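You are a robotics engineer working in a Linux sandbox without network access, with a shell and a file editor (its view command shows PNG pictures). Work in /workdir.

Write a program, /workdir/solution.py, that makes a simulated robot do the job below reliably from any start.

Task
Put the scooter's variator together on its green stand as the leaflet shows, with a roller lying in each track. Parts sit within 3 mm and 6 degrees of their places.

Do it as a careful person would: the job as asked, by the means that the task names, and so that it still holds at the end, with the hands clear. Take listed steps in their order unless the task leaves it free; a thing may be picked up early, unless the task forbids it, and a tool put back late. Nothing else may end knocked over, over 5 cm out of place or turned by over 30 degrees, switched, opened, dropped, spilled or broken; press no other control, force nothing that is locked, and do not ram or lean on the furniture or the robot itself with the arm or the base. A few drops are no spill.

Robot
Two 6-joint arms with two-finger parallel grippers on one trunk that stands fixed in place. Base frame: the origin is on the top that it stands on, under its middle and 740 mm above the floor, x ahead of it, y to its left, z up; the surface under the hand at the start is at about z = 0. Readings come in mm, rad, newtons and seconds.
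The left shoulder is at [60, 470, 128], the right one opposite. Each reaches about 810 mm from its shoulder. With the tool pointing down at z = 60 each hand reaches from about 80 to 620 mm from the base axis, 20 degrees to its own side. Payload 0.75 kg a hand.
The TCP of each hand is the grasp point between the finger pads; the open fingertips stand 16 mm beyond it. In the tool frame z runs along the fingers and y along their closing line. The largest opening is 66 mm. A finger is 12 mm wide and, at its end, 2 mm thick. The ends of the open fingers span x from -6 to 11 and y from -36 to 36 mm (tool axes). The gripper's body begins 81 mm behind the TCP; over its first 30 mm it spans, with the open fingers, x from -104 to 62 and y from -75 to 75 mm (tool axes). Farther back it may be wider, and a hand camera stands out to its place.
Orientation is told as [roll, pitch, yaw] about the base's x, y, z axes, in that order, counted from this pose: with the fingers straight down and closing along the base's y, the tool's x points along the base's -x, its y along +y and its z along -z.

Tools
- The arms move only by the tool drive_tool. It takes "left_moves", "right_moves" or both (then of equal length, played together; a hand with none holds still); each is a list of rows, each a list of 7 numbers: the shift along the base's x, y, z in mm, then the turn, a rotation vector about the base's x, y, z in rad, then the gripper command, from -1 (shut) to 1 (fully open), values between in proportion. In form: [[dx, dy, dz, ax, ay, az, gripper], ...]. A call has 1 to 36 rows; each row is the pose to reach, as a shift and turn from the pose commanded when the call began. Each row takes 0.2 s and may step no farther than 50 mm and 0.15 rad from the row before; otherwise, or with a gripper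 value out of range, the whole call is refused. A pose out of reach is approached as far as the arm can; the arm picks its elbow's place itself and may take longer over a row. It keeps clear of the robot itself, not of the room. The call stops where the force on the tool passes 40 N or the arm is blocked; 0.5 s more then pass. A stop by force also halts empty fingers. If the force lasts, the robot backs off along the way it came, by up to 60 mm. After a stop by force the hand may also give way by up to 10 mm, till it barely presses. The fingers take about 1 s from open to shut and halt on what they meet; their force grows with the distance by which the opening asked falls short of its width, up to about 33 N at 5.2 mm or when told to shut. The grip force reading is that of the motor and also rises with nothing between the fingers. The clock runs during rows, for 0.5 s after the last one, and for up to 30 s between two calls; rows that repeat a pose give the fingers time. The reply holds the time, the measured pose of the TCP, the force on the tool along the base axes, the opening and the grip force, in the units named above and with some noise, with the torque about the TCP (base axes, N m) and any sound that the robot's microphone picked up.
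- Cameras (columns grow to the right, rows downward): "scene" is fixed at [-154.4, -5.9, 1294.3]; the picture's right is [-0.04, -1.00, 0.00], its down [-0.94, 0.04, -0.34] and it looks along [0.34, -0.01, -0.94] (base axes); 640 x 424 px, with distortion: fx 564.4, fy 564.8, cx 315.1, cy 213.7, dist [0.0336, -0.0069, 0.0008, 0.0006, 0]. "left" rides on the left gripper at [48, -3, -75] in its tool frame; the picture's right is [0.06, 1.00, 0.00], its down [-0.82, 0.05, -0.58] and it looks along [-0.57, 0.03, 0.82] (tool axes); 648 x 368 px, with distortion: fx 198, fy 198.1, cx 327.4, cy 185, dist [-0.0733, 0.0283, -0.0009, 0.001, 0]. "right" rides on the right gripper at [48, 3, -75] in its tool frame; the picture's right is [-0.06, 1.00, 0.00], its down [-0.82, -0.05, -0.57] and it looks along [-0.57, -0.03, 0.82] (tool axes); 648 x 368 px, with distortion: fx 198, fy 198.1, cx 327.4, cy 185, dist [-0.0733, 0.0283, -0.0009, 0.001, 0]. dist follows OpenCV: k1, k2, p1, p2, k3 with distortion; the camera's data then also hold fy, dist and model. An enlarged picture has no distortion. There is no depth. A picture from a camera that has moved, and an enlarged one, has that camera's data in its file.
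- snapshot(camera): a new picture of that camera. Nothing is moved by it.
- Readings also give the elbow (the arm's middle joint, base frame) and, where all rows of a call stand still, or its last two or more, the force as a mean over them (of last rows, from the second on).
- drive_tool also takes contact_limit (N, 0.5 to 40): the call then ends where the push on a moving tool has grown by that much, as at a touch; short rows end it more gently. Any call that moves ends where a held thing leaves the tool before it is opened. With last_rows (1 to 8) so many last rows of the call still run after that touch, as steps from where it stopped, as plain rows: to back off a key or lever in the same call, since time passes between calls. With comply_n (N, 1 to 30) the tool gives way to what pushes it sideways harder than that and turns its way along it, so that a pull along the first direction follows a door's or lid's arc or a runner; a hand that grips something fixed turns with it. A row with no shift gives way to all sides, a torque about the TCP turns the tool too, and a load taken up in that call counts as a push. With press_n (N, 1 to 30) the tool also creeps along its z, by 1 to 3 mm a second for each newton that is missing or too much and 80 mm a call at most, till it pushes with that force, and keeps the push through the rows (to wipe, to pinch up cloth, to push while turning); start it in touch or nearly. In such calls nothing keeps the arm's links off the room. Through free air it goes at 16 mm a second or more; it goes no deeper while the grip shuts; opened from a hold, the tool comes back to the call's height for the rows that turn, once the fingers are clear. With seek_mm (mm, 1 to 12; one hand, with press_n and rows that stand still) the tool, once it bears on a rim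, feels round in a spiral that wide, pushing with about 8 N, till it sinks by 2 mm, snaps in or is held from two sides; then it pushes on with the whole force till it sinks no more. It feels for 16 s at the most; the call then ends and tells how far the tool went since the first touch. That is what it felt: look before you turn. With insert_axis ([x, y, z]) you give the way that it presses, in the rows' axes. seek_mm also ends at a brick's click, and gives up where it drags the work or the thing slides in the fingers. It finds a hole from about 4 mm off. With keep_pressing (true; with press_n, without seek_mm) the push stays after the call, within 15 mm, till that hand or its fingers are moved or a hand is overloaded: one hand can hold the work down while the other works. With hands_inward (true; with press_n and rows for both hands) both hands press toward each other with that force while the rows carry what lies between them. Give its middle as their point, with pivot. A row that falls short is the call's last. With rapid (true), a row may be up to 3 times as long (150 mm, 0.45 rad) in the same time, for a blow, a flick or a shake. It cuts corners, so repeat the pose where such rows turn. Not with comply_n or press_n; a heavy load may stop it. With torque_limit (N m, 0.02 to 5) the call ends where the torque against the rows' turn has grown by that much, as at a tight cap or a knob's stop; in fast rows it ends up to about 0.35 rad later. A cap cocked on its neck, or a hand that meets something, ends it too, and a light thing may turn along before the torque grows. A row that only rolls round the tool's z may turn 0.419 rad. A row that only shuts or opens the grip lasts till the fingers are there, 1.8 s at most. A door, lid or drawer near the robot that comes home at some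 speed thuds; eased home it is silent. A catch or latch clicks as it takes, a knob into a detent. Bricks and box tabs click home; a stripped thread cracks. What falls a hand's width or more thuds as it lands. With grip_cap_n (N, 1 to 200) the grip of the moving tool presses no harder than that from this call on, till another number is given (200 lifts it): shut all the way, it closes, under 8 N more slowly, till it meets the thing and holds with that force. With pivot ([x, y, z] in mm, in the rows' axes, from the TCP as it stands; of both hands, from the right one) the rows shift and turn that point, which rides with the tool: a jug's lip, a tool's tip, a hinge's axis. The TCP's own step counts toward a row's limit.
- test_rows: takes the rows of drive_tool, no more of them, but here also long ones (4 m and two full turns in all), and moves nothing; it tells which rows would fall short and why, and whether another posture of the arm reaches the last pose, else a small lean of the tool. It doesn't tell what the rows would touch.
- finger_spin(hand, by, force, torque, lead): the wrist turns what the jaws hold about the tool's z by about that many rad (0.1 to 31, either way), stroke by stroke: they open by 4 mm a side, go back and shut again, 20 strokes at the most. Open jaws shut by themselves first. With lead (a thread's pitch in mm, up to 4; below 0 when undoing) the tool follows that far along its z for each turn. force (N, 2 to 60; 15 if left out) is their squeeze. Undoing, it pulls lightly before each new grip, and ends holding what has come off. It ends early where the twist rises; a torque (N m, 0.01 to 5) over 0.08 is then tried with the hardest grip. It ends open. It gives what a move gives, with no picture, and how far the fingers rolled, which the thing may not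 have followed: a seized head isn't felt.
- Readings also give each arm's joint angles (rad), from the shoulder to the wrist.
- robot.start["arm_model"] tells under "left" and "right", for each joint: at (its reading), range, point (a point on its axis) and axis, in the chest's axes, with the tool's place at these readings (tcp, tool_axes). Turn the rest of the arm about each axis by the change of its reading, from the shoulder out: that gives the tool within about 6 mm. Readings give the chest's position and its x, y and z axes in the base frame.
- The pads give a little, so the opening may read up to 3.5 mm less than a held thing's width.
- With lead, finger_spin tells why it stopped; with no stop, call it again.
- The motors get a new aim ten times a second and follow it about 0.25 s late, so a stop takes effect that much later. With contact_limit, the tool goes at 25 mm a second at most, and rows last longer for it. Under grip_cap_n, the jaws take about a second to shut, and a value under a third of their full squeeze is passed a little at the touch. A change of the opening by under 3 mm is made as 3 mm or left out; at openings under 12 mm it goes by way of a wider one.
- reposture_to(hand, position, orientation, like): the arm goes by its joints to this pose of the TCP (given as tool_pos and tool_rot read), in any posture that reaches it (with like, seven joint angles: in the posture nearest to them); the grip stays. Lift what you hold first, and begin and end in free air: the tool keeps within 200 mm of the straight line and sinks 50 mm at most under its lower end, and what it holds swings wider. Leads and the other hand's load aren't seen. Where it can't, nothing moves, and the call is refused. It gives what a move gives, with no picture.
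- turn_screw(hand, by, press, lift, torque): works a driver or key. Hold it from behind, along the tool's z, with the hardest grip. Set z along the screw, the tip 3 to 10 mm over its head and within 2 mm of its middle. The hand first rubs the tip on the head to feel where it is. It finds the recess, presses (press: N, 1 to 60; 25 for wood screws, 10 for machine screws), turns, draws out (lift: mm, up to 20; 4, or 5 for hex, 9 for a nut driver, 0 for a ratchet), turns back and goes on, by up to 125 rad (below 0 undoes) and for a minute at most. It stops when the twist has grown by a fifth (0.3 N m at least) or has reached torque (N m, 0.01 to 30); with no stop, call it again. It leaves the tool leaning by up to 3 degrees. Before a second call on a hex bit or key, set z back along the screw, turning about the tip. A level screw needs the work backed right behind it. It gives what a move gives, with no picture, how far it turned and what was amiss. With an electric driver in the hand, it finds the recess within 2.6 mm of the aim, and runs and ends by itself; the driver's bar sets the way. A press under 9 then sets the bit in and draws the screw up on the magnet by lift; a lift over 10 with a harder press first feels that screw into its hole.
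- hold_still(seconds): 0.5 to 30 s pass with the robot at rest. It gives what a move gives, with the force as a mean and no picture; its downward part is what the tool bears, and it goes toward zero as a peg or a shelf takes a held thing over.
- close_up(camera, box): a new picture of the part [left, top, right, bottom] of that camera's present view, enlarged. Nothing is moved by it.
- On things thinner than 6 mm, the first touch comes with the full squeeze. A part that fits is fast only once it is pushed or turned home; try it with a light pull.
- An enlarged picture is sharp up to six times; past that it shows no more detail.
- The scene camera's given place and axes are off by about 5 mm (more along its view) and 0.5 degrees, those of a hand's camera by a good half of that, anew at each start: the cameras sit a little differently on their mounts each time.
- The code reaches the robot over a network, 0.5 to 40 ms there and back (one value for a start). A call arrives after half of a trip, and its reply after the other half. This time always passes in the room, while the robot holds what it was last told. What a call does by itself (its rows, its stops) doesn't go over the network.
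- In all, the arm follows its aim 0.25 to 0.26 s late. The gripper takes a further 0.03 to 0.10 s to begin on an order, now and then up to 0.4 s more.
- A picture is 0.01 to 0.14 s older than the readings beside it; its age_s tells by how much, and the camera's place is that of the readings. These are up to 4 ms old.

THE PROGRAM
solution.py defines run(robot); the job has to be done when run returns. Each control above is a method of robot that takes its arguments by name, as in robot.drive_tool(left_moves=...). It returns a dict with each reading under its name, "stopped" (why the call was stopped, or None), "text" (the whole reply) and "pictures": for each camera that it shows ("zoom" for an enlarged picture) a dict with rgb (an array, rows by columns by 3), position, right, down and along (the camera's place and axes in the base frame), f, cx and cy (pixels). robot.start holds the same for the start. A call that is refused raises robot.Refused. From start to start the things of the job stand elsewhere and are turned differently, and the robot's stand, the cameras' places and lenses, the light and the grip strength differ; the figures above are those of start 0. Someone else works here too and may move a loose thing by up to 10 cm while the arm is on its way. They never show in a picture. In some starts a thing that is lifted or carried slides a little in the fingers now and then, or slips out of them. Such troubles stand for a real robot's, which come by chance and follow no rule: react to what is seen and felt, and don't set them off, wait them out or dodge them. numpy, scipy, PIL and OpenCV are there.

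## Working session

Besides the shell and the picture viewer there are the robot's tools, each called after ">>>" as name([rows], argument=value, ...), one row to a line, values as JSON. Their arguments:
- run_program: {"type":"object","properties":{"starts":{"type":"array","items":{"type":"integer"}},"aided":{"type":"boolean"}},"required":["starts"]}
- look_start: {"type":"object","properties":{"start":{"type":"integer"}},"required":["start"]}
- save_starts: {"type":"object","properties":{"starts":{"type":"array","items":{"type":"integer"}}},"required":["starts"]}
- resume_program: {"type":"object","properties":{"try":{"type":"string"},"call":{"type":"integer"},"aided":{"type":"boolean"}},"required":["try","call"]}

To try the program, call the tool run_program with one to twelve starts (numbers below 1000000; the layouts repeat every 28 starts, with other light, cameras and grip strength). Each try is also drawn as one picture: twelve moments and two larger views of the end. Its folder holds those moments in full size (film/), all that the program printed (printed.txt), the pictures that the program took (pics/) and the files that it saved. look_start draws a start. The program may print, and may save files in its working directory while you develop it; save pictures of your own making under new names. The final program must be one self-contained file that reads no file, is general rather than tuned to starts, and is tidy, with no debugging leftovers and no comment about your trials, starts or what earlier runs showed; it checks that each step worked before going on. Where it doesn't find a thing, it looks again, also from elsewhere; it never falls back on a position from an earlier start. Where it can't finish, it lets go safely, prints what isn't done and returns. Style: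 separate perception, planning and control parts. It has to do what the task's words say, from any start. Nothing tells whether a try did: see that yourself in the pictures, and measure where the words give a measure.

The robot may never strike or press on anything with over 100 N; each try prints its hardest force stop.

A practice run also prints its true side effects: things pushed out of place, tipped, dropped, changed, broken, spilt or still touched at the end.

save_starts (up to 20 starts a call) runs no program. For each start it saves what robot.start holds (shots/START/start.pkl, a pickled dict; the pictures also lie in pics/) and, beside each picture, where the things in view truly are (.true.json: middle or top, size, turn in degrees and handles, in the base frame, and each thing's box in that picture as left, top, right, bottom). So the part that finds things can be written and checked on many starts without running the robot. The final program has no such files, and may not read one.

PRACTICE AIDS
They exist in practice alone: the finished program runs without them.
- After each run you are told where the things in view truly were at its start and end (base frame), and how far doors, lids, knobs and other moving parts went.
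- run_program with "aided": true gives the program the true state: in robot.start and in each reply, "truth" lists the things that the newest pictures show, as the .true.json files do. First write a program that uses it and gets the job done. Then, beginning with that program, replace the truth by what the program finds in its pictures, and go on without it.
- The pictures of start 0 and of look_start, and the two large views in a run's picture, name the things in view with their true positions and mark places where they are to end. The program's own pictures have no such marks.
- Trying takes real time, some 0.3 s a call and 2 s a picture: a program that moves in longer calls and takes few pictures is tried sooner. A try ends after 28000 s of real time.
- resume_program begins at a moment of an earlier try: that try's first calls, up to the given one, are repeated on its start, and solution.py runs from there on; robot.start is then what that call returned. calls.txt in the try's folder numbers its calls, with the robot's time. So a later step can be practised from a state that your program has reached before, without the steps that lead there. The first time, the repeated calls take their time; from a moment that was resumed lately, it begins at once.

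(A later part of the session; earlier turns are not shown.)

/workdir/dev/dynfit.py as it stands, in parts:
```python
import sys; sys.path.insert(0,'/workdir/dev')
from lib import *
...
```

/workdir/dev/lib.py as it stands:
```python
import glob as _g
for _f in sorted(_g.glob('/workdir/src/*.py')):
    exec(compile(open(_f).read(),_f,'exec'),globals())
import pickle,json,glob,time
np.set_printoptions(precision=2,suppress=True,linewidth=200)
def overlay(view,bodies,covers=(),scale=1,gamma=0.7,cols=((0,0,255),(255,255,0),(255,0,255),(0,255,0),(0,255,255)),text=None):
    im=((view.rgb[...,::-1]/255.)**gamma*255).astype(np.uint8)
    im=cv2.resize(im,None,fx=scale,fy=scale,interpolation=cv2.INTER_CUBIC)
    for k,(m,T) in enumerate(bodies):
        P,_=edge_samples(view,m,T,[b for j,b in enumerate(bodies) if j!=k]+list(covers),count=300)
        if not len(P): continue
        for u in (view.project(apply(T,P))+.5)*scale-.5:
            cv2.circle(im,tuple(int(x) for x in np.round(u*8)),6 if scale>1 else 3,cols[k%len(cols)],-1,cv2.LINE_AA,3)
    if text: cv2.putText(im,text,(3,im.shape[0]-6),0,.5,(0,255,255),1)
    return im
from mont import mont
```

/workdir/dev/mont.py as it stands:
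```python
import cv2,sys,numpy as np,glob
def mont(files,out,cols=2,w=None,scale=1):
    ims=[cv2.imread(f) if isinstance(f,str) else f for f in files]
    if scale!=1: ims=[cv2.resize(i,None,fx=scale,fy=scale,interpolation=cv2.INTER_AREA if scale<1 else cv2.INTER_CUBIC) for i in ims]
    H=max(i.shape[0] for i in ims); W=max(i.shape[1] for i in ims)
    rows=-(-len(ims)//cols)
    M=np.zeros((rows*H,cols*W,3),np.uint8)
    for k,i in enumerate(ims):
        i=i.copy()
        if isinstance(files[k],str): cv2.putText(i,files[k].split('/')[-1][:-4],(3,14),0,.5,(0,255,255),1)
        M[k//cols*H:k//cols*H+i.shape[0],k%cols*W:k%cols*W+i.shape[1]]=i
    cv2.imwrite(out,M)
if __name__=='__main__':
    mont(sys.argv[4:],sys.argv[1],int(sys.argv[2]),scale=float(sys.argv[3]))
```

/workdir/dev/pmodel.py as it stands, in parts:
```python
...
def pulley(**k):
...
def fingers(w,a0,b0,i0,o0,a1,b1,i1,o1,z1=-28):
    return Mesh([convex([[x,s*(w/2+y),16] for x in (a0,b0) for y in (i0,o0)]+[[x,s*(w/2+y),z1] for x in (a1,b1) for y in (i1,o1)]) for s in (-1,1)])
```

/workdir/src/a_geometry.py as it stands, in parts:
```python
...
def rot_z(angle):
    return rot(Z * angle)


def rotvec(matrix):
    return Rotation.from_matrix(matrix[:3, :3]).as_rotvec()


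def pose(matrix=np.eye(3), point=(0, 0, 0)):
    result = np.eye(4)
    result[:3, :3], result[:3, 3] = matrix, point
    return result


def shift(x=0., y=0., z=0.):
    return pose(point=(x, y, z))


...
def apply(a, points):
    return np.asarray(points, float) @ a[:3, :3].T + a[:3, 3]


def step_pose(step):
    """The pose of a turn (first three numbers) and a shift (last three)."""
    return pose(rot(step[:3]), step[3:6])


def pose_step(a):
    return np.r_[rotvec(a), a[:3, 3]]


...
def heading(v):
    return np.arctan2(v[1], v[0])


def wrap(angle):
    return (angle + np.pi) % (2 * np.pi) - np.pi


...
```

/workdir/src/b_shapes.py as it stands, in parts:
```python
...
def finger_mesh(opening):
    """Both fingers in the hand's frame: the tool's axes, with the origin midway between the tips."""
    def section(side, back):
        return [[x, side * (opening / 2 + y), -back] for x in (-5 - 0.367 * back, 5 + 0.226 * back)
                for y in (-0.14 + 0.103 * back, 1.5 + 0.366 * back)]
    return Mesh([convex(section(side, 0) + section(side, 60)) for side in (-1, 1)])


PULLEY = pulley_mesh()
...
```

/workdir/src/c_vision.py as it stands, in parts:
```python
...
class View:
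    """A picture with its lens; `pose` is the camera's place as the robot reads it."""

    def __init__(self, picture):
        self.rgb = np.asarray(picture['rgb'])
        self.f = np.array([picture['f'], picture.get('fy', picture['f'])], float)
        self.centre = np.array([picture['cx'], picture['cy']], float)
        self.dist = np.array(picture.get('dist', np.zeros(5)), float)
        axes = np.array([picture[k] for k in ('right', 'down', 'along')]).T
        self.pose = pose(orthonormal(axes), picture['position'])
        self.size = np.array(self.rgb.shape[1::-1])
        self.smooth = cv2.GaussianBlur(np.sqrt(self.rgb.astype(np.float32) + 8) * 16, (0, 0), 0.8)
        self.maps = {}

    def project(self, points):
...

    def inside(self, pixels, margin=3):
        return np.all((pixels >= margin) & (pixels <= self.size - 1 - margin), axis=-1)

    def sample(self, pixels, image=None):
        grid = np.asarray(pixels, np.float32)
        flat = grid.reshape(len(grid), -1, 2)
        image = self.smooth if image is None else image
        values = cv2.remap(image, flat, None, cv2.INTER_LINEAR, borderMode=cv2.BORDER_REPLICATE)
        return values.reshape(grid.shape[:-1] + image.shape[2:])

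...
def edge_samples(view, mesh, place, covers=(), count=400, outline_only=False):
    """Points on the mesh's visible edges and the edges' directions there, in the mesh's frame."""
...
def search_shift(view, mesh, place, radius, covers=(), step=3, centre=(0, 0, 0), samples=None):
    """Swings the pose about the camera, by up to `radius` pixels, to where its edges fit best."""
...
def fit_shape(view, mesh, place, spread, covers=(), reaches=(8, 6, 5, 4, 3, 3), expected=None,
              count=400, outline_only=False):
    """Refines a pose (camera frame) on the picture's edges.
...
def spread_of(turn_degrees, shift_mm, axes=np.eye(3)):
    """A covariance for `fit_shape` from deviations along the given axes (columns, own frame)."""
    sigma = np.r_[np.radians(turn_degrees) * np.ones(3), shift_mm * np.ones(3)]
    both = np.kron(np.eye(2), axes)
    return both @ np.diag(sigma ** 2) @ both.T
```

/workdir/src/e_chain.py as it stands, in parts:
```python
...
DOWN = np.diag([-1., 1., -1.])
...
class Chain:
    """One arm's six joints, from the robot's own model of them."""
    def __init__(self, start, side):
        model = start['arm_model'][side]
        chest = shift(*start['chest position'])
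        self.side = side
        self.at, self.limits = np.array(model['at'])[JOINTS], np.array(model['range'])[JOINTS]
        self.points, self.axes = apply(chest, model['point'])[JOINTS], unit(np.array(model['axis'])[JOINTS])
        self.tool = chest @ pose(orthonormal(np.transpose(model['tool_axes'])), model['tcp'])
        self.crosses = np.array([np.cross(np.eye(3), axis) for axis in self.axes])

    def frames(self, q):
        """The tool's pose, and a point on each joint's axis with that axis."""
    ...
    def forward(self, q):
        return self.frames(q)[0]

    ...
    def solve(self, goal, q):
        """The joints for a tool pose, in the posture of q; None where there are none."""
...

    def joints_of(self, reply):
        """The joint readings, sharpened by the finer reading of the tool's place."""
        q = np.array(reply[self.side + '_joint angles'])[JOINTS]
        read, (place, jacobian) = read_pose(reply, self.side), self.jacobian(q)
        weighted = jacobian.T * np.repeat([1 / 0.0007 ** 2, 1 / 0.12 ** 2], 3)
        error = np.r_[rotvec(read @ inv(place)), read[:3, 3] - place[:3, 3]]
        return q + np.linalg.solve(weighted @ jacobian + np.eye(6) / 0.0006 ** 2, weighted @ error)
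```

>>> run_program(starts=[2])

```text
start 2: the program ran to its end; ended at 13 s after 34 calls; force stops 0; side effects: none; picture: runs/010_start2/film.png
truly, at the start (base frame, mm): pulley boss middle [247.0, -225.0, 28.0], turned 72.0 degrees; roller weight middle [71.0, 18.0, 9.0], turned 20.0 degrees; roller weight middle [105.0, -125.0, 9.0], turned 68.0 degrees; roller weight middle [225.0, 183.0, 18.0], turned -136.0 degrees; roller weight middle [106.0, 147.0, 9.0], turned 124.0 degrees; roller weight middle [84.0, -68.0, 9.0], turned 67.0 degrees; roller weight middle [188.0, 205.0, 18.0], turned 95.0 degrees; slide piece middle [293.0, 40.0, 17.0], turned 75.0 degrees; slide piece middle [319.0, 135.0, 17.0], turned 61.0 degrees; slide piece middle [413.0, 98.0, 17.0], turned 121.0 degrees; ramp plate middle [260.0, -295.0, 23.0], turned -90.0 degrees; thrust collar middle [385.0, 39.0, 13.0], turned -3.0 degrees; variator pulley middle [275.0, -80.0, 47.0], turned -90.0 degrees; variator job board middle [290.0, -80.0, 15.0], turned -90.0 degrees; leaflet middle [566.0, -54.0, 133.0], turned -91.0 degrees
truly, at the end (base frame, mm): pulley boss middle [247.0, -225.0, 28.0], turned 72.0 degrees; roller weight middle [71.0, 18.0, 9.0], turned 20.0 degrees; roller weight middle [105.0, -125.0, 9.0], turned 68.0 degrees; roller weight middle [225.0, 183.0, 18.0], turned -136.0 degrees; roller weight middle [106.0, 147.0, 9.0], turned 124.0 degrees; roller weight middle [84.0, -68.0, 9.0], turned 67.0 degrees; roller weight middle [188.0, 205.0, 18.0], turned 95.0 degrees; slide piece middle [293.0, 40.0, 17.0], turned 75.0 degrees; slide piece middle [319.0, 135.0, 17.0], turned 61.0 degrees; slide piece middle [413.0, 98.0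, 17.0], turned 121.0 degrees; ramp plate middle [260.0, -295.0, 23.0], turned -90.0 degrees; thrust collar middle [385.0, 39.0, 13.0], turned -3.0 degrees; variator pulley middle [275.0, -80.0, 47.0], turned -90.0 degrees; variator job board middle [290.0, -80.0, 15.0], turned -90.0 degrees; leaflet middle [566.0, -54.0, 133.0], turned -91.0 degrees
[51, -103, -2] 2.4 right hand would fall short: row 3 (row 3: the arm would meet the robot's body; short by 73.0 mm and 0.0 rad; no clear posture reaches the last pose from here; it does with the tool turned by [0.192, -0.175, 0.0] rad about the bas
[51, -103, -2] 3.1 every row is in reach
[51, -103, -2] -0.8 every row is in reach
[84, -68, -2] 0 every row is in reach
[84, -68, -2] 0.8 right hand would fall short: row 3 (row 3: the arm would meet the robot's body; short by 9.0 mm and 0.0 rad; no clear posture reaches the last pose from here; it does with the tool turned by [0.0, 0.262, 0.0] rad about the base ax
[84, -68, -2] 1.57 right hand would fall short: row 3 (row 3: the arm would meet the robot's body; short by 3.0 mm and 0.0 rad; another posture of the arm reaches the last pose)
[84, -68, -2] 2.4 right hand would fall short: row 3 (row 3: the arm would meet the robot's body; short by 58.0 mm and 0.0 rad; no clear posture reaches the last pose from here; it does with the tool turned by [-0.017, 0.262, 0.0] rad about the bas
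[84, -68, -2] 3.1 every row is in reach
[84, -68, -2] -0.8 every row is in reach
[100, 30, -2] 0 every row is in reach
[100, 30, -2] 0.8 every row is in reach
[100, 30, -2] 1.57 right hand would fall short: row 3 (row 3: the arm would meet the robot's body; short by 21.0 mm and 0.0 rad; no clear posture reaches the last pose from here; it does with the tool turned by [-0.192, 0.192, 0.0] rad about the bas
[100, 30, -2] 2.4 right hand would fall short: row 3 (row 3: the arm would meet the robot's body; short by 15.0 mm and 0.0 rad; no clear posture reaches the last pose from here; it does with the tool turned by [-0.192, 0.175, 0.0] rad about the bas
[100, 30, -2] 3.1 right hand would fall short: row 3 (row 3: the arm would meet the robot's body; short by 50.0 mm and 0.0 rad; no clear posture reaches the last pose from here; it does with the tool turned by [-0.262, 0.017, 0.0] rad about the bas
[100, 30, -2] -0.8 right hand would fall short: row 3 (row 3: the arm would meet the robot's body; short by 16.0 mm and 0.0 rad; no clear posture reaches the last pose from here; it does with the tool turned by [-0.175, 0.192, 0.0] rad about the bas
{'stopped': None, 'right hand would fall short': "row 3 (row 3: the arm would meet the robot's body; short by 16.0 mm and 0.0 rad; no clear posture reaches the last pose from here; it does with the tool turned by [-0.175, 0.192, 0.0] rad about the base axes)", 'pictures': {}}
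33.888694047927856
```

```bash
cd /workdir; cut -c1-125 runs/010_start2/printed.txt | sed 's/right hand would fall short: row 3 (row 3: the arm would//' | head -16; ls runs/010_start2 runs/010_start2/*/; python3 dev/mont.py /tmp/a.png 2 1 runs/010_start2/pics/*zoom*.png runs/010_start2/film/$(ls runs/010_start2/film | sed -n 7p)
```

```text
[71, 18, -2] 0  meet the robot's body; short by 22.0 mm and 0.0 rad; 
[71, 18, -2] 0.8  meet the robot's body; short by 54.0 mm and 0.0 rad
[71, 18, -2] 1.57  meet the robot's body; short by 86.0 mm and 0.0 ra
[71, 18, -2] 2.4  meet the robot's body; short by 69.0 mm and 0.0 rad
[71, 18, -2] 3.1 right hand would fall short: row 2, 3 (row 2: the arm would meet the robot's body; short by 23.0 mm and 0.0 
[71, 18, -2] -0.8  meet the robot's body; short by 80.0 mm and 0.0 ra
[51, -103, -2] 0 every row is in reach
[51, -103, -2] 0.8 every row is in reach
[51, -103, -2] 1.57 every row is in reach
[51, -103, -2] 2.4  meet the robot's body; short by 73.0 mm and 0.0 r
[51, -103, -2] 3.1 every row is in reach
[51, -103, -2] -0.8 every row is in reach
[84, -68, -2] 0 every row is in reach
[84, -68, -2] 0.8  meet the robot's body; short by 9.0 mm and 0.0 rad
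[84, -68, -2] 1.57  meet the robot's body; short by 3.0 mm and 0.0 ra
[84, -68, -2] 2.4  meet the robot's body; short by 58.0 mm and 0.0 ra
runs/010_start2:
calls.txt
film
film.png
log.pkl
pics
printed.txt
solution.py

runs/010_start2/film/:
00_0s.png
01_0s.png
02_6s.png
03_6s.png
04_6s.png
05_6s.png
06_11s.png
07_11s.png
08_11s.png
09_11s.png
10_13s.png
11_13s.png

runs/010_start2/pics/:
000_left.json
000_left.png
000_right.json
000_right.png
000_scene.json
000_scene.png
003_zoom.json
003_zoom.png
006_zoom.json
006_zoom.png
009_zoom.json
009_zoom.png
```

View /tmp/a.png

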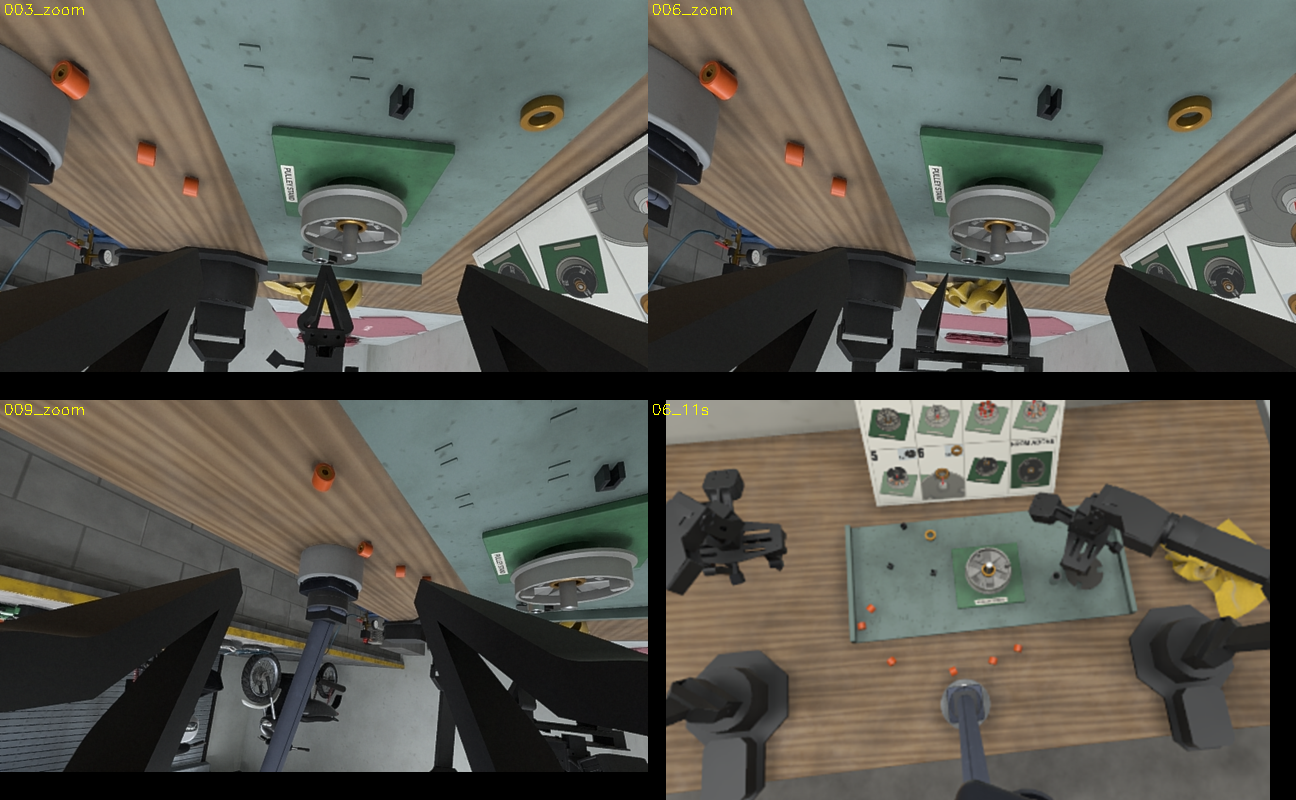

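```bash
cd /workdir; cat > /tmp/b.py <<'E'
import sys; sys.path.insert(0,'/workdir/dev')
from lib import *
ims=[]
P=[]
for k in range(28):
    s=pickle.load(open(f'shots/{k}/start.pkl','rb')); v=View(s['pictures']['scene']); P.append(v.pose[:3,3])
    xs,ys=np.meshgrid(np.arange(620,-40,-3.),np.arange(420,-520,-3.),indexing='ij')
    px=v.project(apply(inv(v.pose),np.stack([xs,ys,0*xs+10],-1)))
    im=cv2.remap(v.rgb[...,::-1],px.astype(np.float32),None,cv2.INTER_LINEAR); cv2.putText(im,str(k),(3,15),0,.5,(0,255,255),1); ims.append(im)
ims+= [ims[0]*0]*2
cv2.imwrite('/tmp/a.png',np.vstack([np.hstack(ims[i:i+5]) for i in range(0,30,5)]))
P=np.array(P); print(P.min(0),P.max(0))
E
OMP_NUM_THREADS=1 python3 /tmp/b.py
```

```text
[-653.8 -766.8  328.7] [ 185.2  796.7 1294.3]
```

View /tmp/a.png

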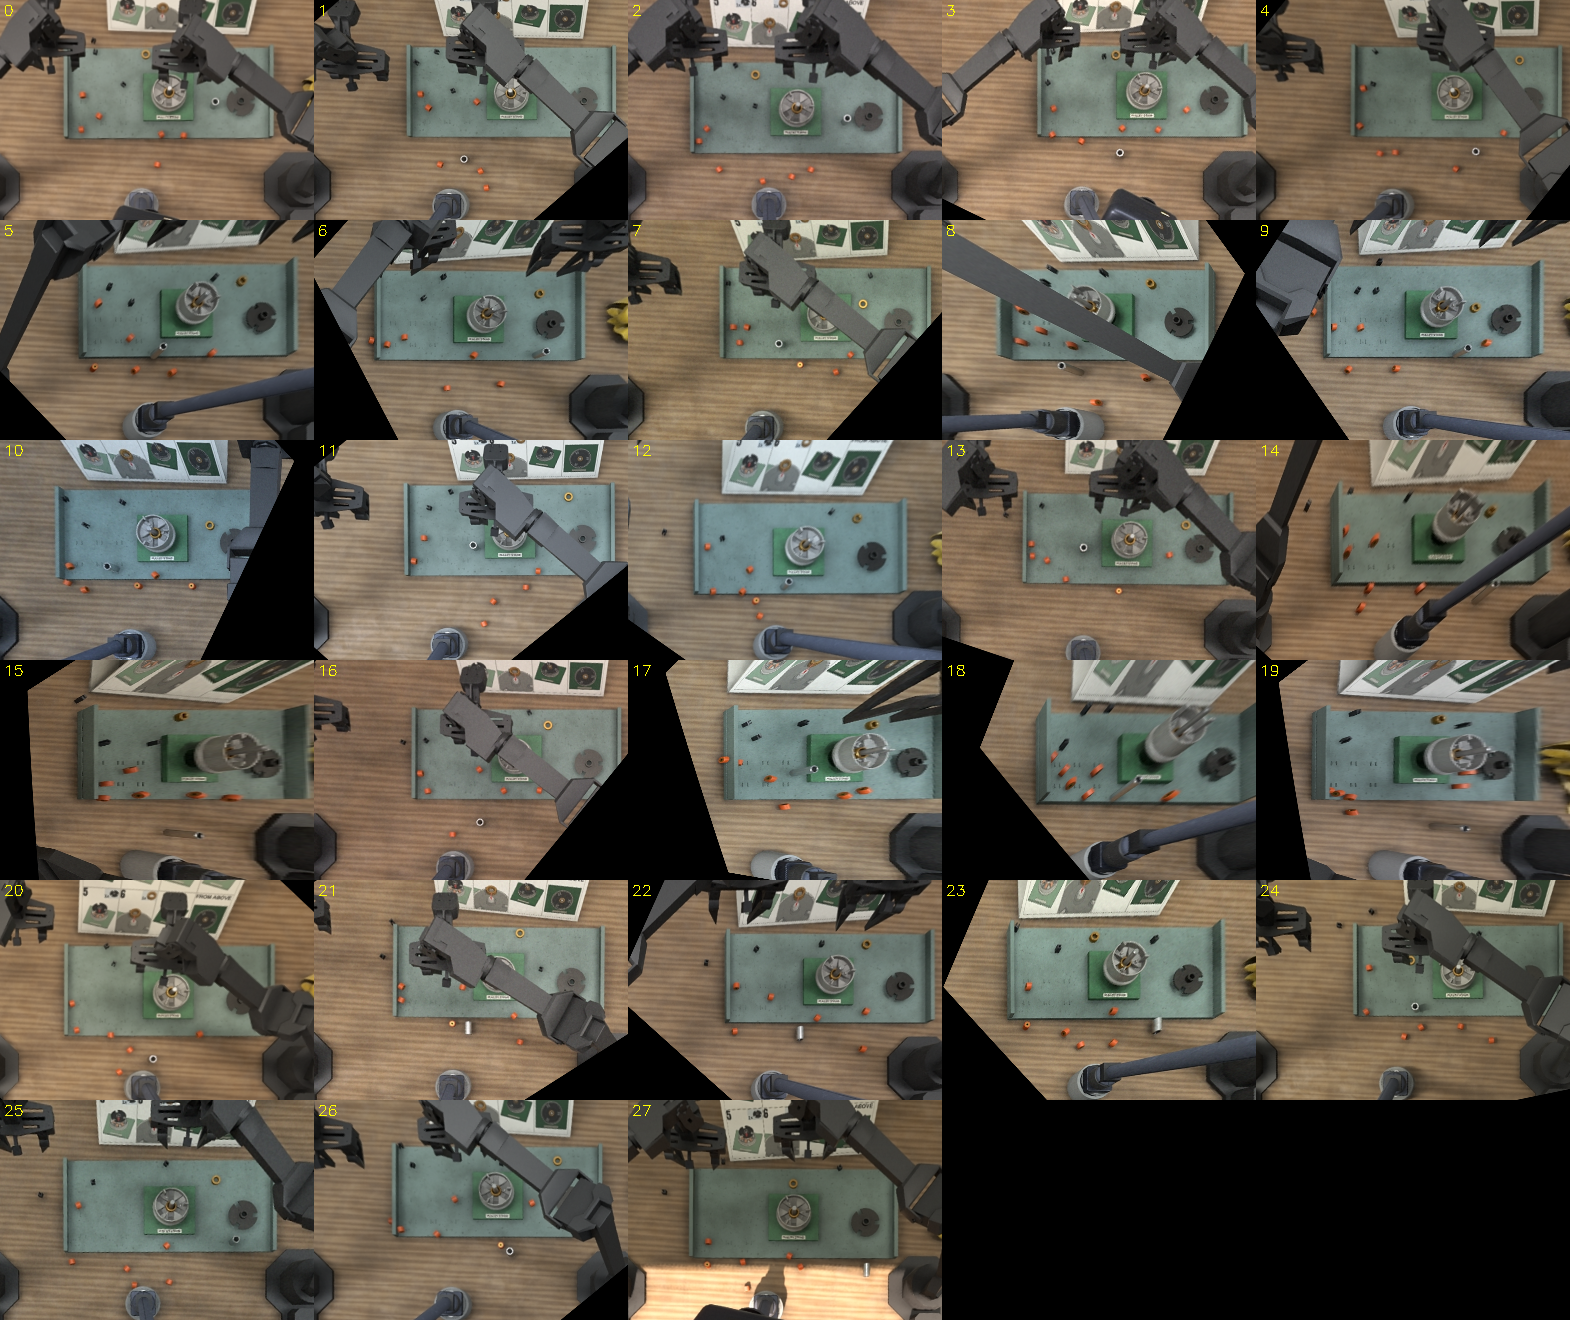

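```bash
cd /workdir; cat runs/010_start2/pics/003_zoom.json | tr -d ' \n' | cut -c1-600; echo; cat > /tmp/b.py <<'E'
import sys; sys.path.insert(0,'/workdir/dev')
from lib import *
np.set_printoptions(precision=1,suppress=True,linewidth=200)
A={j:[] for j in range(6)}
for st in (1,2,3):
    start,log=pickle.load(open(f'/workdir/runs/008_start{st}/log.pkl','rb'))
    ch=Chain(start,'right')
    Qc=np.array([l[1][-1] for l in log]); Q=np.array([l[2] for l in log]); tag=np.array([l[0] for l in log])
    E=(Qc-Q)*1000; dq=np.r_[np.zeros((1,6)),np.diff(Qc,axis=0)*1000]
    for k in range(len(log)):
        if tag[k] not in('mid','big'): continue
        T,P,Ax=ch.frames(Q[k]); lev=np.cross(Ax,T[:3,3]-P)[:,2]
        for j in range(6):
            if abs(dq[k,j])>[18,32,30,14,14,20][j]: A[j].append((st,np.sign(dq[k,j]),-lev[j]/100,E[k,j]))
for j in range(6):
    a=np.array(A[j])
    for s in (1,-1):
        b=a[a[:,1]==s]; M=np.c_[np.ones(len(b)),b[:,2]]
        x=np.linalg.lstsq(M,b[:,3],rcond=None)[0]
        print(j+1,s,len(b),x,'rms %.1f'%(b[:,3]-M@x).std(),'lever range',b[:,2].min().round(2),b[:,2].max().round(2),'mean %.1f'%b[:,3].mean())
E
OMP_NUM_THREADS=1 python3 /tmp/b.py 2>&1 | sed 's/  */ /g'
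```

```text
{"position":[256.7,267.4,193.4],"right":[0.9975,0.029,-0.0653],"down":[0.0672,-0.0714,0.9952],"along":[0.0242,-0.997,-0.0733],"f":378.2,"cx":331.8,"cy":331.7,"age_s":0.048}

1 1 133 [5. 0.] rms 2.4 lever range -0.0 -0.0 mean 5.0
1 -1 139 [-5.3 0. ] rms 2.5 lever range -0.0 -0.0 mean -5.3
2 1 93 [ 5.3 -2.3] rms 2.7 lever range 2.47 5.38 mean -4.3
2 -1 97 [ 5.2 -8.1] rms 2.6 lever range 2.43 5.42 mean -25.0
3 1 81 [ 1.1 -1.1] rms 3.9 lever range 2.62 3.1 mean -2.0
3 -1 83 [-45.3 8.6] rms 5.1 lever range 2.7 3.14 mean -20.2
4 1 139 [ 3. -11.5] rms 2.3 lever range -0.15 0.23 mean 3.5
4 -1 145 [-2.3 -9.2] rms 2.1 lever range -0.1 0.31 mean -2.7
5 1 148 [ 3.2 -5.1] rms 3.3 lever range -0.28 0.16 mean 3.7
5 -1 152 [ -2.4 -10.2] rms 3.3 lever range -0.21 0.17 mean -2.4
6 1 135 [ 6.4 78.9] rms 2.7 lever range -0.0 0.0 mean 6.4
6 -1 138 [ -6.7 4458.6] rms 2.8 lever range -0.0 0.0 mean -6.7
```

```bash
cd /workdir; cat > /tmp/b.py <<'E'
import sys; sys.path.insert(0,'/workdir/dev')
from lib import *
np.set_printoptions(precision=0,suppress=True,linewidth=200)
def truth(k):
    t=json.load(open(f'shots/{k}/pics/000_scene.true.json')); return t if isinstance(t,list) else t[list(t)[0]]
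t=truth(0); print([x for x in t if x['name'] in('leaflet',)], t[0])
for k in range(28):
    t=truth(k); L=[x for x in t if x['name']=='leaflet'][0]; C=np.array([x for x in t if x['name']=='variator pulley'][0]['centre'])
    parts=[x for x in t if x['name'] in('pulley boss','roller weight','slide piece','thrust collar')]
    P=np.array([x['centre'] for x in parts]); l=np.array(L['centre'])
    D=np.linalg.norm(P[:,None,:2]-P[None,:,:2],axis=2)+np.eye(len(P))*999
    far=[(p-l)[:2] for p in P if l[0]-p[0]<170 and abs(p[1]-l[1])<290]
    ds=np.maximum(np.abs(P[:,0]-C[0])-70,np.abs(P[:,1]-C[1])-75).min()
    rail=np.min([abs(abs(p[1]-C[1])-305) for p in P if abs(p[0]-C[0]-15)<150])
    print(k,len(P),'leaf',(l-C)[:2],'gap %.0f stand %.0f rail %.0f mast %.0f'%(D.min(),ds,rail,np.hypot(*P.T[:2]).min()),'nleft',(np.hypot(P[:,0]-60,P[:,1]+470)>565).sum(),'maxreach %.0f'%np.minimum(np.hypot(P[:,0]-60,P[:,1]+470),np.hypot(P[:,0]-60,P[:,1]-470)).max(),*far)
E
OMP_NUM_THREADS=1 python3 /tmp/b.py 2>&1 | sed 's/  */ /g'
```

```text
Traceback (most recent call last):
 File "/tmp/b.py", line 6, in <module>
 t=truth(0); print([x for x in t if x['name'] in('leaflet',)], t[0])
 ^
TypeError: 'float' object is not iterable
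```

```bash
cd /workdir; python3 - <<'E'
import json
t=json.load(open('shots/0/pics/000_scene.true.json')); print({k:(v if k!='things' else v[:1]) for k,v in t.items()})
E
cat >> dev/lib.py <<'E'
def truth(k):
    t=json.load(open(f'/workdir/shots/{k%28}/pics/000_scene.true.json')); return [v for v in t.values() if isinstance(v,list) and v and isinstance(v[0],dict)][0]
E
sed -i '/^def truth/,+1d' /tmp/b.py; OMP_NUM_THREADS=1 python3 /tmp/b.py 2>&1 | sed 's/  */ /g'
```

```text
{'time_s': 0.0, 'things': [{'name': 'pulley boss', 'centre': [300.0, -215.0, 28.0], 'size': [21.0, 21.0, 38.0], 'yaw': -115.0, 'tilt': 0, 'foot_top_z': [9.0, 47.0], 'box': [391, 202, 402, 215]}]}
[{'name': 'leaflet', 'centre': [619.0, -114.0, 133.0], 'size': [420.0, 193.0, 265.0], 'yaw': -92.0, 'tilt': 0, 'foot_top_z': [0.0, 265.0], 'box': [255, 13, 447, 132]}] {'name': 'pulley boss', 'centre': [300.0, -215.0, 28.0], 'size': [21.0, 21.0, 38.0], 'yaw': -115.0, 'tilt': 0, 'foot_top_z': [9.0, 47.0], 'box': [391, 202, 402, 215]}
0 11 leaf [294. -34.] gap 39 stand 42 rail 46 mast 134 nleft 7 maxreach 603 [-121. 258.] [-159. 251.] [-166. 101.]
1 11 leaf [278. -6.] gap 47 stand 29 rail 20 mast 115 nleft 5 maxreach 583 [-145. 230.] [-139. 111.]
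2 11 leaf [291. 26.] gap 43 stand 44 rail 20 mast 73 nleft 6 maxreach 540 [-153. 152.]
3 11 leaf [294. 38.] gap 35 stand 29 rail 26 mast 186 nleft 4 maxreach 553 [-164. 226.]
4 11 leaf [280. -27.] gap 30 stand 41 rail 18 mast 158 nleft 4 maxreach 569 [-169. 67.] [-147. 271.]
5 11 leaf [296. -4.] gap 60 stand 34 rail 45 mast 165 nleft 4 maxreach 530
6 11 leaf [283. 47.] gap 48 stand 39 rail 13 mast 120 nleft 6 maxreach 592 [-156. 59.] [-141. 271.]
7 11 leaf [275. 33.] gap 41 stand 35 rail 15 mast 212 nleft 5 maxreach 567 [-150. -165.]
8 11 leaf [278. -48.] gap 45 stand 28 rail 50 mast 83 nleft 6 maxreach 566 [-145. 60.] [-135. 214.]
9 11 leaf [294. -1.] gap 54 stand 43 rail 18 mast 171 nleft 7 maxreach 588 [-131. 148.]
Traceback (most recent call last):
 File "/tmp/b.py", line 6, in <module>
 t=truth(k); L=[x for x in t if x['name']=='leaflet'][0]; C=np.array([x for x in t if x['name']=='variator pulley'][0]['centre'])
 ~~~~~~~~~~~~~~~~~~~~~~~~~~~~~~~~~~~~~~^^^
IndexError: list index out of range
```

```bash
cd /workdir; python3 - <<'E'
import re
s=open('dev/lib.py').read()
s=s[:s.index('def truth')]+'''def truth(k):
    out=[]
    for f in sorted(glob.glob(f'/workdir/shots/{k%28}/pics/*.true.json')):
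        for x in json.load(open(f))['things']:
            if not any(y['name']==x['name'] and y['centre']==x['centre'] for y in out): out.append(x)
    return out
'''
open('dev/lib.py','w').write(s)
E
sed -i '/^t=truth(0)/d; s/for k in range(28)/for k in range(10,28)/; s/L=\[x for x in t if x\[.name.\]==.leaflet.\]\[0\]/L=([x for x in t if x["name"]=="leaflet"]+[dict(centre=[999,0,0])])[0]/' /tmp/b.py; OMP_NUM_THREADS=1 python3 /tmp/b.py 2>&1 | sed 's/  */ /g'
```

```text
10 11 leaf [674. 80.] gap 49 stand 41 rail 13 mast 185 nleft 6 maxreach 570
11 11 leaf [265. -52.] gap 60 stand 27 rail 21 mast 117 nleft 4 maxreach 609 [-137. 227.] [-153. -123.]
12 11 leaf [275. 12.] gap 46 stand 31 rail 34 mast 94 nleft 5 maxreach 448 [-156. -109.]
13 11 leaf [307. -24.] gap 35 stand 51 rail 21 mast 213 nleft 5 maxreach 529
14 11 leaf [288. -22.] gap 63 stand 56 rail 20 mast 160 nleft 7 maxreach 581 [-162. 112.] [-129. 276.]
15 11 leaf [287. 59.] gap 43 stand 35 rail 40 mast 141 nleft 5 maxreach 547 [-103. 254.] [-161. -38.]
16 11 leaf [294. -53.] gap 57 stand 25 rail 19 mast 100 nleft 4 maxreach 495 [-156. 16.]
17 11 leaf [297. 86.] gap 34 stand 26 rail 14 mast 188 nleft 4 maxreach 537
18 11 leaf [286. -13.] gap 43 stand 41 rail 23 mast 213 nleft 5 maxreach 623 [-119. 107.] [-141. 192.] [-148. -138.]
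19 11 leaf [289. 18.] gap 31 stand 33 rail 18 mast 195 nleft 6 maxreach 530 [-151. 188.] [-166. -71.]
20 11 leaf [277. 55.] gap 56 stand 46 rail 18 mast 80 nleft 5 maxreach 525 [-147. -49.] [-131. 129.] [-147. -194.]
21 11 leaf [286. -34.] gap 40 stand 32 rail 15 mast 178 nleft 4 maxreach 511 [-156. -28.]
22 11 leaf [282. 64.] gap 66 stand 36 rail 27 mast 195 nleft 4 maxreach 565 [-168. -44.] [-168. -181.]
23 11 leaf [284. 66.] gap 60 stand 38 rail 18 mast 124 nleft 5 maxreach 587 [-142. 221.] [-168. -10.]
24 11 leaf [289. -58.] gap 56 stand 50 rail 32 mast 144 nleft 4 maxreach 602 [-167. -5.]
25 11 leaf [291. -5.] gap 53 stand 34 rail 38 mast 61 nleft 4 maxreach 532 [-155. 15.]
26 11 leaf [290. -12.] gap 38 stand 27 rail 14 mast 216 nleft 4 maxreach 531
27 11 leaf [283. -11.] gap 45 stand 32 rail 50 mast 86 nleft 4 maxreach 515 [-133. -127.] [-108. 225.]
```

```bash
cd /workdir
cat > src/f_calibration.py <<'E'


class Calibration:
    """How the arms truly stand in the pulley's frame, worked out from sightings of the pulley.

    The unknowns are a correction of the robot's place and, for each arm, the offsets of its joint
    readings and a correction of its camera's mount.
    """

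    DEVIATIONS = np.r_[0.002, 0.002, 0.05, 15, 15, 2,
                       [0.02, 0.01, 0.01, 0.05, 0.02, 0.04, 0.005, 0.005, 0.005, 2.5, 2.5, 2.5] * 2]
    NOISE = np.repeat([0.0025, 0.35], 3)
    MIDDLE = np.array([0, 0, 55.])

    def __init__(self, start):
        self.chains = {side: Chain(start, side) for side in SIDES}
        self.mounts = {side: inv(chain.forward(chain.joints_of(start))) @ View(start['pictures'][side]).pose
                       for side, chain in self.chains.items()}
        self.rough_base, self.errors, self.sightings = np.eye(4), np.zeros(30), []

    @staticmethod
    def columns(side):
        return np.arange(12) + 6 + 12 * SIDES.index(side)

    def base(self):
        return step_pose(self.errors[:6]) @ self.rough_base

    def offsets(self, side):
        return self.errors[self.columns(side)[:6]]

    def mount(self, side):
        return self.mounts[side] @ step_pose(self.errors[self.columns(side)[6:]])

    def camera(self, side, q):
        return self.base() @ self.chains[side].forward(q + self.offsets(side)) @ self.mount(side)

    def misfit(self, side, q, camera):
        """How far a sighting lies from the model, and how the unknowns would change that."""
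        base = self.base()
        tool, points, axes = self.chains[side].frames(q + self.offsets(side))
        expected = base @ tool @ self.mount(side)
        error = camera @ inv(expected)

        def turns(about, through):
            return np.r_[about.T, np.cross(about, self.MIDDLE - through).T]

        def shifts(along):
            return np.r_[np.zeros((3, 3)), along]
        jacobian = np.zeros((6, 30))
        jacobian[:, :6] = np.c_[turns(np.eye(3), np.zeros(3)), shifts(np.eye(3))]
        jacobian[:, self.columns(side)] = np.c_[turns(axes @ base[:3, :3].T, apply(base, points)),
                                                turns(expected[:3, :3].T, expected[:3, 3]),
                                                shifts(expected[:3, :3])]
        residual = np.r_[rotvec(error), apply(error, self.MIDDLE) - self.MIDDLE]
        return residual / self.NOISE, jacobian / self.NOISE[:, None]

    def add(self, side, q, camera):
        """Takes in that the camera truly stood at this pose when the joints read q."""
        if not self.sightings:
            moved = camera @ inv(self.camera(side, q))
            self.rough_base = pose(rot_z(heading(moved[:, 0])), moved[:3, 3] * [1, 1, 0])
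        self.sightings.append((side, q, camera))
        for k in range(3):
            normal, pull = np.diag(self.DEVIATIONS ** -2.), -self.errors / self.DEVIATIONS ** 2
            for sighting in self.sightings:
                residual, jacobian = self.misfit(*sighting)
                weight = 1 / (1 + residual @ residual / 30) if k else 1
                normal, pull = normal + weight * jacobian.T @ jacobian, pull + weight * jacobian.T @ residual
            self.errors = self.errors + np.linalg.solve(normal, pull)
E
sed -i "s/^JOINTS = .*/SIDES = ('right', 'left')\nJOINTS = [0, 1, 3, 4, 5, 6]/" src/e_chain.py
cat > src/g_arm.py <<'E'
# ----------------------------------------------------------------------------------------------
# Control: one arm with soft, sticking joints, its fingers and its camera
# ----------------------------------------------------------------------------------------------

FULL_OPENING = 66.


class Trouble(Exception):
    """A step did not work out."""


class Arm:
    """Moves the hand (origin midway between the fingertips) to true poses in the pulley's frame."""

    def __init__(self, robot, side, calibration):
        self.robot, self.side, self.calibration = robot, side, calibration
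        self.chain = calibration.chains[side]
        self.hand_in_camera = inv(calibration.mounts[side]) @ shift(5, 0, 13)
        self.lens = View(robot.start['pictures'][side])
        self.opening, self.bias = FULL_OPENING, np.zeros(6)
        self.note(robot.start)
        self.command = self.q + self.resistance(self.q)[0]

    def note(self, reply):
        self.q, self.width = self.chain.joints_of(reply), reply[self.side + '_width']

    def camera(self, q=None):
        return self.calibration.camera(self.side, self.q if q is None else q)

    def hand(self, q=None):
        return self.camera(q) @ self.hand_in_camera

    def joints_for(self, hand, near=None):
        """The joint readings at which the hand truly has this pose; None if it is out of reach."""
        offsets = self.calibration.offsets(self.side)
        tool = inv(self.calibration.base()) @ hand @ inv(self.calibration.mount(self.side) @ self.hand_in_camera)
        q = self.chain.upright_posture(tool) if near is None else self.chain.solve(tool, near + offsets)
        return None if q is None else q - offsets

    def resistance(self, q):
        """How far the command has to lead each joint: against its load, and against its friction."""
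        levers = -self.chain.jacobian(q)[1][5] / 100
        load = np.array([0, 5.2, 0, 0, 0, 0]) - levers * [0, 5.2, 3.7, 10, 7.5, 0]
        friction = np.array([5.2, 0, 0, 3, 3.1, 6.5]) + np.abs(levers) * [0, 2.9, 3.05, 0, 0, 0]
        return load / 1000 + self.bias, friction / 1000

    def rows_for(self, commands):
        """Rows for drive_tool through these joint commands, none too long, each with its command."""
        rows, last = [], self.command
        for command in commands:
            step = pose_step(inv(self.chain.forward(last)) @ self.chain.forward(command))
            count = int(1 + max(np.linalg.norm(step[:3]) / 0.145, np.linalg.norm(step[3:]) / 48))
            rows += [last + (command - last) * k / count for k in range(1, count + 1)]
            last = command
        return rows

    def send(self, commands):
        rows = self.rows_for(commands)
        for first in range(0, len(rows), 36):
            chunk, origin = rows[first:first + 36], self.chain.forward(self.command)
            grip = float(np.clip(2 * self.opening / FULL_OPENING - 1, -1, 1))
            moves = [[*(tool[:3, 3] - origin[:3, 3]).tolist(), *rotvec(tool @ inv(origin)).tolist(), grip]
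                     for tool in map(self.chain.forward, chunk)]
            reply = self.robot.drive_tool(**{self.side + '_moves': moves})
            self.note(reply)
            self.command = chunk[-1]
            if reply['stopped']:
                self.command = self.q + self.resistance(self.q)[0]
                raise Trouble(f"the {self.side} arm was stopped: {reply['stopped']}")

    def follow(self, path):
        """Runs through these joint readings, one a row, and leaves each joint at rest in its play."""
        commands, last, lead = [], self.q, np.zeros(6)
        for q in path:
            load, friction = self.resistance(q)
            if np.abs(q - last).max() > 1e-6:
                lead = np.clip((q - last) / 0.0005, -1, 1) * (np.abs(q - last) > 0.0002)
            commands.append(q + load + lead * friction)
            last = q
        self.send(commands + [commands[-1], last + load])

    def line(self, start, goal, slow=0.):
        """Joint readings along a straight line between two sets of them; the last `slow` mm go slowly."""
        a, b = self.hand(start)[:3, 3], self.hand(goal)[:3, 3]
        length = max(np.linalg.norm(b - a), 1e-6)
        turn = 4 * max(np.linalg.norm(rotvec(inv(self.hand(q)) @ self.hand(q + (goal - start) / 4)))
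                       for q in (start, (start + goal) / 2))
        share = max(1 - slow / length, 0)
        fast, gentle = int(np.ceil(share * max(length / 38, turn / 0.125))), int(np.ceil(min(slow, length) / 3))
        path = []
        for t in np.r_[np.linspace(0, share, fast + 1)[1:], np.linspace(share, 1, gentle + 1)[1:]]:
            between = start + (goal - start) * t
            q = self.joints_for(pose(self.hand(between)[:3, :3], a + (b - a) * t), between)
            path.append(between if q is None or np.abs(q - between).max() > 0.7 else q)
        return path

    def go(self, *goals, slow=0., opening=None):
        """Moves along straight lines through these poses."""
        path = [self.q]
        for k, goal in enumerate(goals, 1):
            q = self.joints_for(goal)
            if q is None:
                raise Trouble(f'a pose is out of the {self.side} arm\'s reach')
            path += self.line(path[-1], q, slow if k == len(goals) else 0) + [q] * (k < len(goals))
        if opening is not None:
            self.opening = opening
        self.follow(path[1:])

    def jump(self, goal):
        """Goes to a pose in free air by the robot's own way, which also makes the command known."""
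        q = self.joints_for(goal)
        if q is None:
            raise Trouble(f'a pose is out of the {self.side} arm\'s reach')
        q = q + self.resistance(q)[0]
        tool = self.chain.forward(q)
        angles = Rotation.from_matrix(tool[:3, :3] @ DOWN).as_euler('xyz')
        reply = self.robot.reposture_to(hand=self.side, position=tool[:3, 3].tolist(),
                                        orientation=angles.tolist(), like=np.insert(q, 2, 0).tolist())
        self.note(reply)
        self.command = q

    def grip(self, opening):
        self.opening = opening
        self.send([self.command])

    def look(self, point=None, radius=None):
        """An enlarged picture that shows `radius` mm round a point, or else the whole view."""
        camera, size = self.camera(), self.lens.size
        if point is None:
            picture = self.robot.snapshot(camera=self.side)['pictures'][self.side]
        else:
            seen = apply(inv(camera), point)
            half = size / size[1] * np.clip(radius * self.lens.f[1] / max(seen[2], 1), size[1] / 12, size[1] / 2)
            middle = np.clip(self.lens.project(seen), half, size - half)
            box = np.round(np.r_[middle - half, middle + half]).astype(int).tolist()
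            picture = self.robot.close_up(camera=self.side, box=box)['pictures']['zoom']
        view = View(picture)
        view.pose, view.covers = camera, [(finger_mesh(self.width), self.hand_in_camera)]
        return view
E
python3 - <<'E'
s=open('/workdir/src/e_chain.py').read()
s=s.replace('''    def joints_of(self, reply):''','''    def upright_posture(self, goal):
        """The joints for a tool pose with the elbow up, all well within their ranges; else None."""
        wrist = goal @ self.wrist
        offset = wrist[:3] - self.points[1]
        upper, fore = np.linalg.norm(np.diff(self.points[[1, 2, 4]], axis=0), axis=1)
        if not 0.3 < np.linalg.norm(offset) / (upper + fore) < 0.975:
            return None
        azimuth = heading(offset)
        q = self.solve(goal, np.array([azimuth, 0.3, 1.3, 0, 1.5, wrap(azimuth - heading(goal[:, 1]) + np.pi / 2)]))
        if q is None:
            return None
        q = wrap(q)
        return q if np.all((q > self.limits[:, 0] + 0.12) & (q < self.limits[:, 1] - 0.12)) else None

    def joints_of(self, reply):''')
s=s.replace('''        self.crosses =''','''        self.wrist = inv(self.tool) @ np.r_[self.points[4], 1]
        self.crosses =''')
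open('/workdir/src/e_chain.py','w').write(s)
s=open('/workdir/src/c_vision.py').read()
s=s.replace('''    """A picture with its lens; `pose` is the camera's place as the robot reads it."""''','''    """A picture with its lens, the camera's `pose`, and the `covers` (camera frame) that hide things."""''')
s=s.replace("        self.maps = {}\n","        self.maps, self.covers = {}, []\n")
s=s.replace('''    def inside(self''','''    def pixels_of(self, points):
        return self.project(apply(inv(self.pose), points))

    def points_at(self, pixels, height):
        """Where the rays through these pixels meet a level plane."""
        rays = self.rays(pixels) @ self.pose[:3, :3].T
        return self.pose[:3, 3] + rays * ((height - self.pose[2, 3]) / np.minimum(rays[:, 2], -1e-3))[:, None]

    def inside(self''')
open('/workdir/src/c_vision.py','w').write(s)
E
cat > src/d_finders.py <<'E'
# ----------------------------------------------------------------------------------------------
# Perception: finding the fingers, the pulley and the parts. Poses are in the frame of `view.pose`.
# ----------------------------------------------------------------------------------------------

def match(view, mesh, place, spread, search=0., others=(), centre=(0, 0, 0), **options):
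    """Fits a shape that is expected at `place`, first looking for it up to `search` mm around."""
    to_camera = inv(view.pose)
    covers = view.covers + [(shape, to_camera @ at) for shape, at in others]
    start = expected = to_camera @ place
    if search:
        radius = search * view.f[0] / max(apply(expected, centre)[2], 20)
        start, _ = search_shift(view, mesh, expected, radius, covers, centre=centre)
        start = pose(expected[:3, :3], apply(start, centre) - expected[:3, :3] @ centre)
    fit = fit_shape(view, mesh, start, spread, covers, expected=expected, **options)
    return fit._replace(pose=view.pose @ fit.pose)


def find_fingers(view, expected, width):
    """The hand's pose in the camera's frame, from the outline of the open fingers."""
    mesh = finger_mesh(width)
    samples = edge_samples(view, mesh, expected, count=150, outline_only=True)
    start, _ = search_shift(view, mesh, expected, 0.08 * view.f[0], samples=samples)
    start = pose(expected[:3, :3], start[:3, 3])
    return fit_shape(view, mesh, start, spread_of(0.3, 5), reaches=(16, 12, 8, 6, 4, 4, 3, 3, 3),
                     expected=expected, outline_only=True)


def find_stand(view):
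    """The middle of the greenest patch of the stand's size on the work top."""
    cell = 4.
    xs, ys = np.meshgrid(np.arange(120, 480, cell), np.arange(-400, 400, cell), indexing='ij')
    grid = np.stack([xs, ys, np.full_like(xs, 19)], -1)
    pixels = view.pixels_of(grid)
    red, green, blue = np.moveaxis(np.log(view.sample(pixels)), -1, 0)
    greenness = np.clip(green - (red + blue) / 2, 0, 0.25) * view.inside(pixels)
    radius = np.hypot(*np.mgrid[-20:21, -20:21]) * cell
    ring = ((radius > 50) & (radius < 75)).astype(np.float32)
    response = cv2.filter2D(greenness.astype(np.float32), -1, ring, borderType=cv2.BORDER_CONSTANT)
    return grid[np.unravel_index(response.argmax(), response.shape)] * [1, 1, 0]


def find_pulley(view, place, turns=(0,)):
    """The pulley's pose, looked for round a rough place and at each of these turns."""
    centre, to_camera = np.array([0, 0, 50.]), inv(view.pose)
    radius = 35 * view.f[0] / apply(to_camera @ place, centre)[2]
    found = sorted((search_shift(view, PULLEY, to_camera @ place @ pose(rot_z(turn)), radius, view.covers, 5, centre)
                    for turn in turns), key=lambda pair: -pair[1])
    fits = [fit_shape(view, PULLEY, start, spread_of(6, 20), view.covers, (14, 10, 8, 6, 5, 4, 3, 3, 3))
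            for start, _ in found[:5]]
    best = max(fits, key=lambda fit: fit.score)
    return best._replace(pose=view.pose @ best.pose)
E
sed -i 's/section(side, 60)/section(side, 60)/' src/b_shapes.py; grep -n "38\|outline_only" dev/*.py | head
```

```text
(no output)
```

```bash
cd /workdir; cat > /tmp/b.py <<'E'
import sys; sys.path.insert(0,'/workdir/dev')
from lib import *
ims=[]
for st in (1,2,5):
    C,start,fing,log,dyn=pickle.load(open(f'runs/007_start{st}/log.pkl','rb'))
    cal=Calibration(start)
    for side,r,pic in fing:
        v=View(pic); e=inv(cal.mounts[side])@shift(5,0,13); t=time.time()
        f=find_fingers(v,e,r[side+'_width'])
        print(st,side,inv(f.pose)[:3,3],np.degrees(rotvec(inv(e)@f.pose)),round(f.score,2),f.count,time.time()-t)
        ims.append(overlay(v,[(finger_mesh(r[side+'_width']),f.pose)]))
cv2.imwrite('/tmp/a.png',np.vstack([np.hstack(ims[i:i+2]) for i in (0,2,4)]))
E
OMP_NUM_THREADS=1 python3 /tmp/b.py
```

```text
1 left [ 43.07  -1.26 -87.51] [0.01 0.08 0.38] 0.97 360 0.08299517631530762
1 right [ 42.06  -2.83 -82.17] [0.18 0.26 1.29] 0.76 308 0.05315446853637695
2 left [ 42.78  -3.51 -86.16] [ 0.29 -0.08  0.34] 0.98 349 0.05021166801452637
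2 right [ 41.74   4.23 -89.15] [-0.51  0.1  -0.03] 0.97 373 0.0517270565032959
5 left [ 42.83  -6.62 -81.94] [0.25 0.64 1.63] 0.59 322 0.04385662078857422
5 right [ 42.8    4.18 -88.69] [-0.33 -0.02 -0.13] 0.97 366 0.04367399215698242
```

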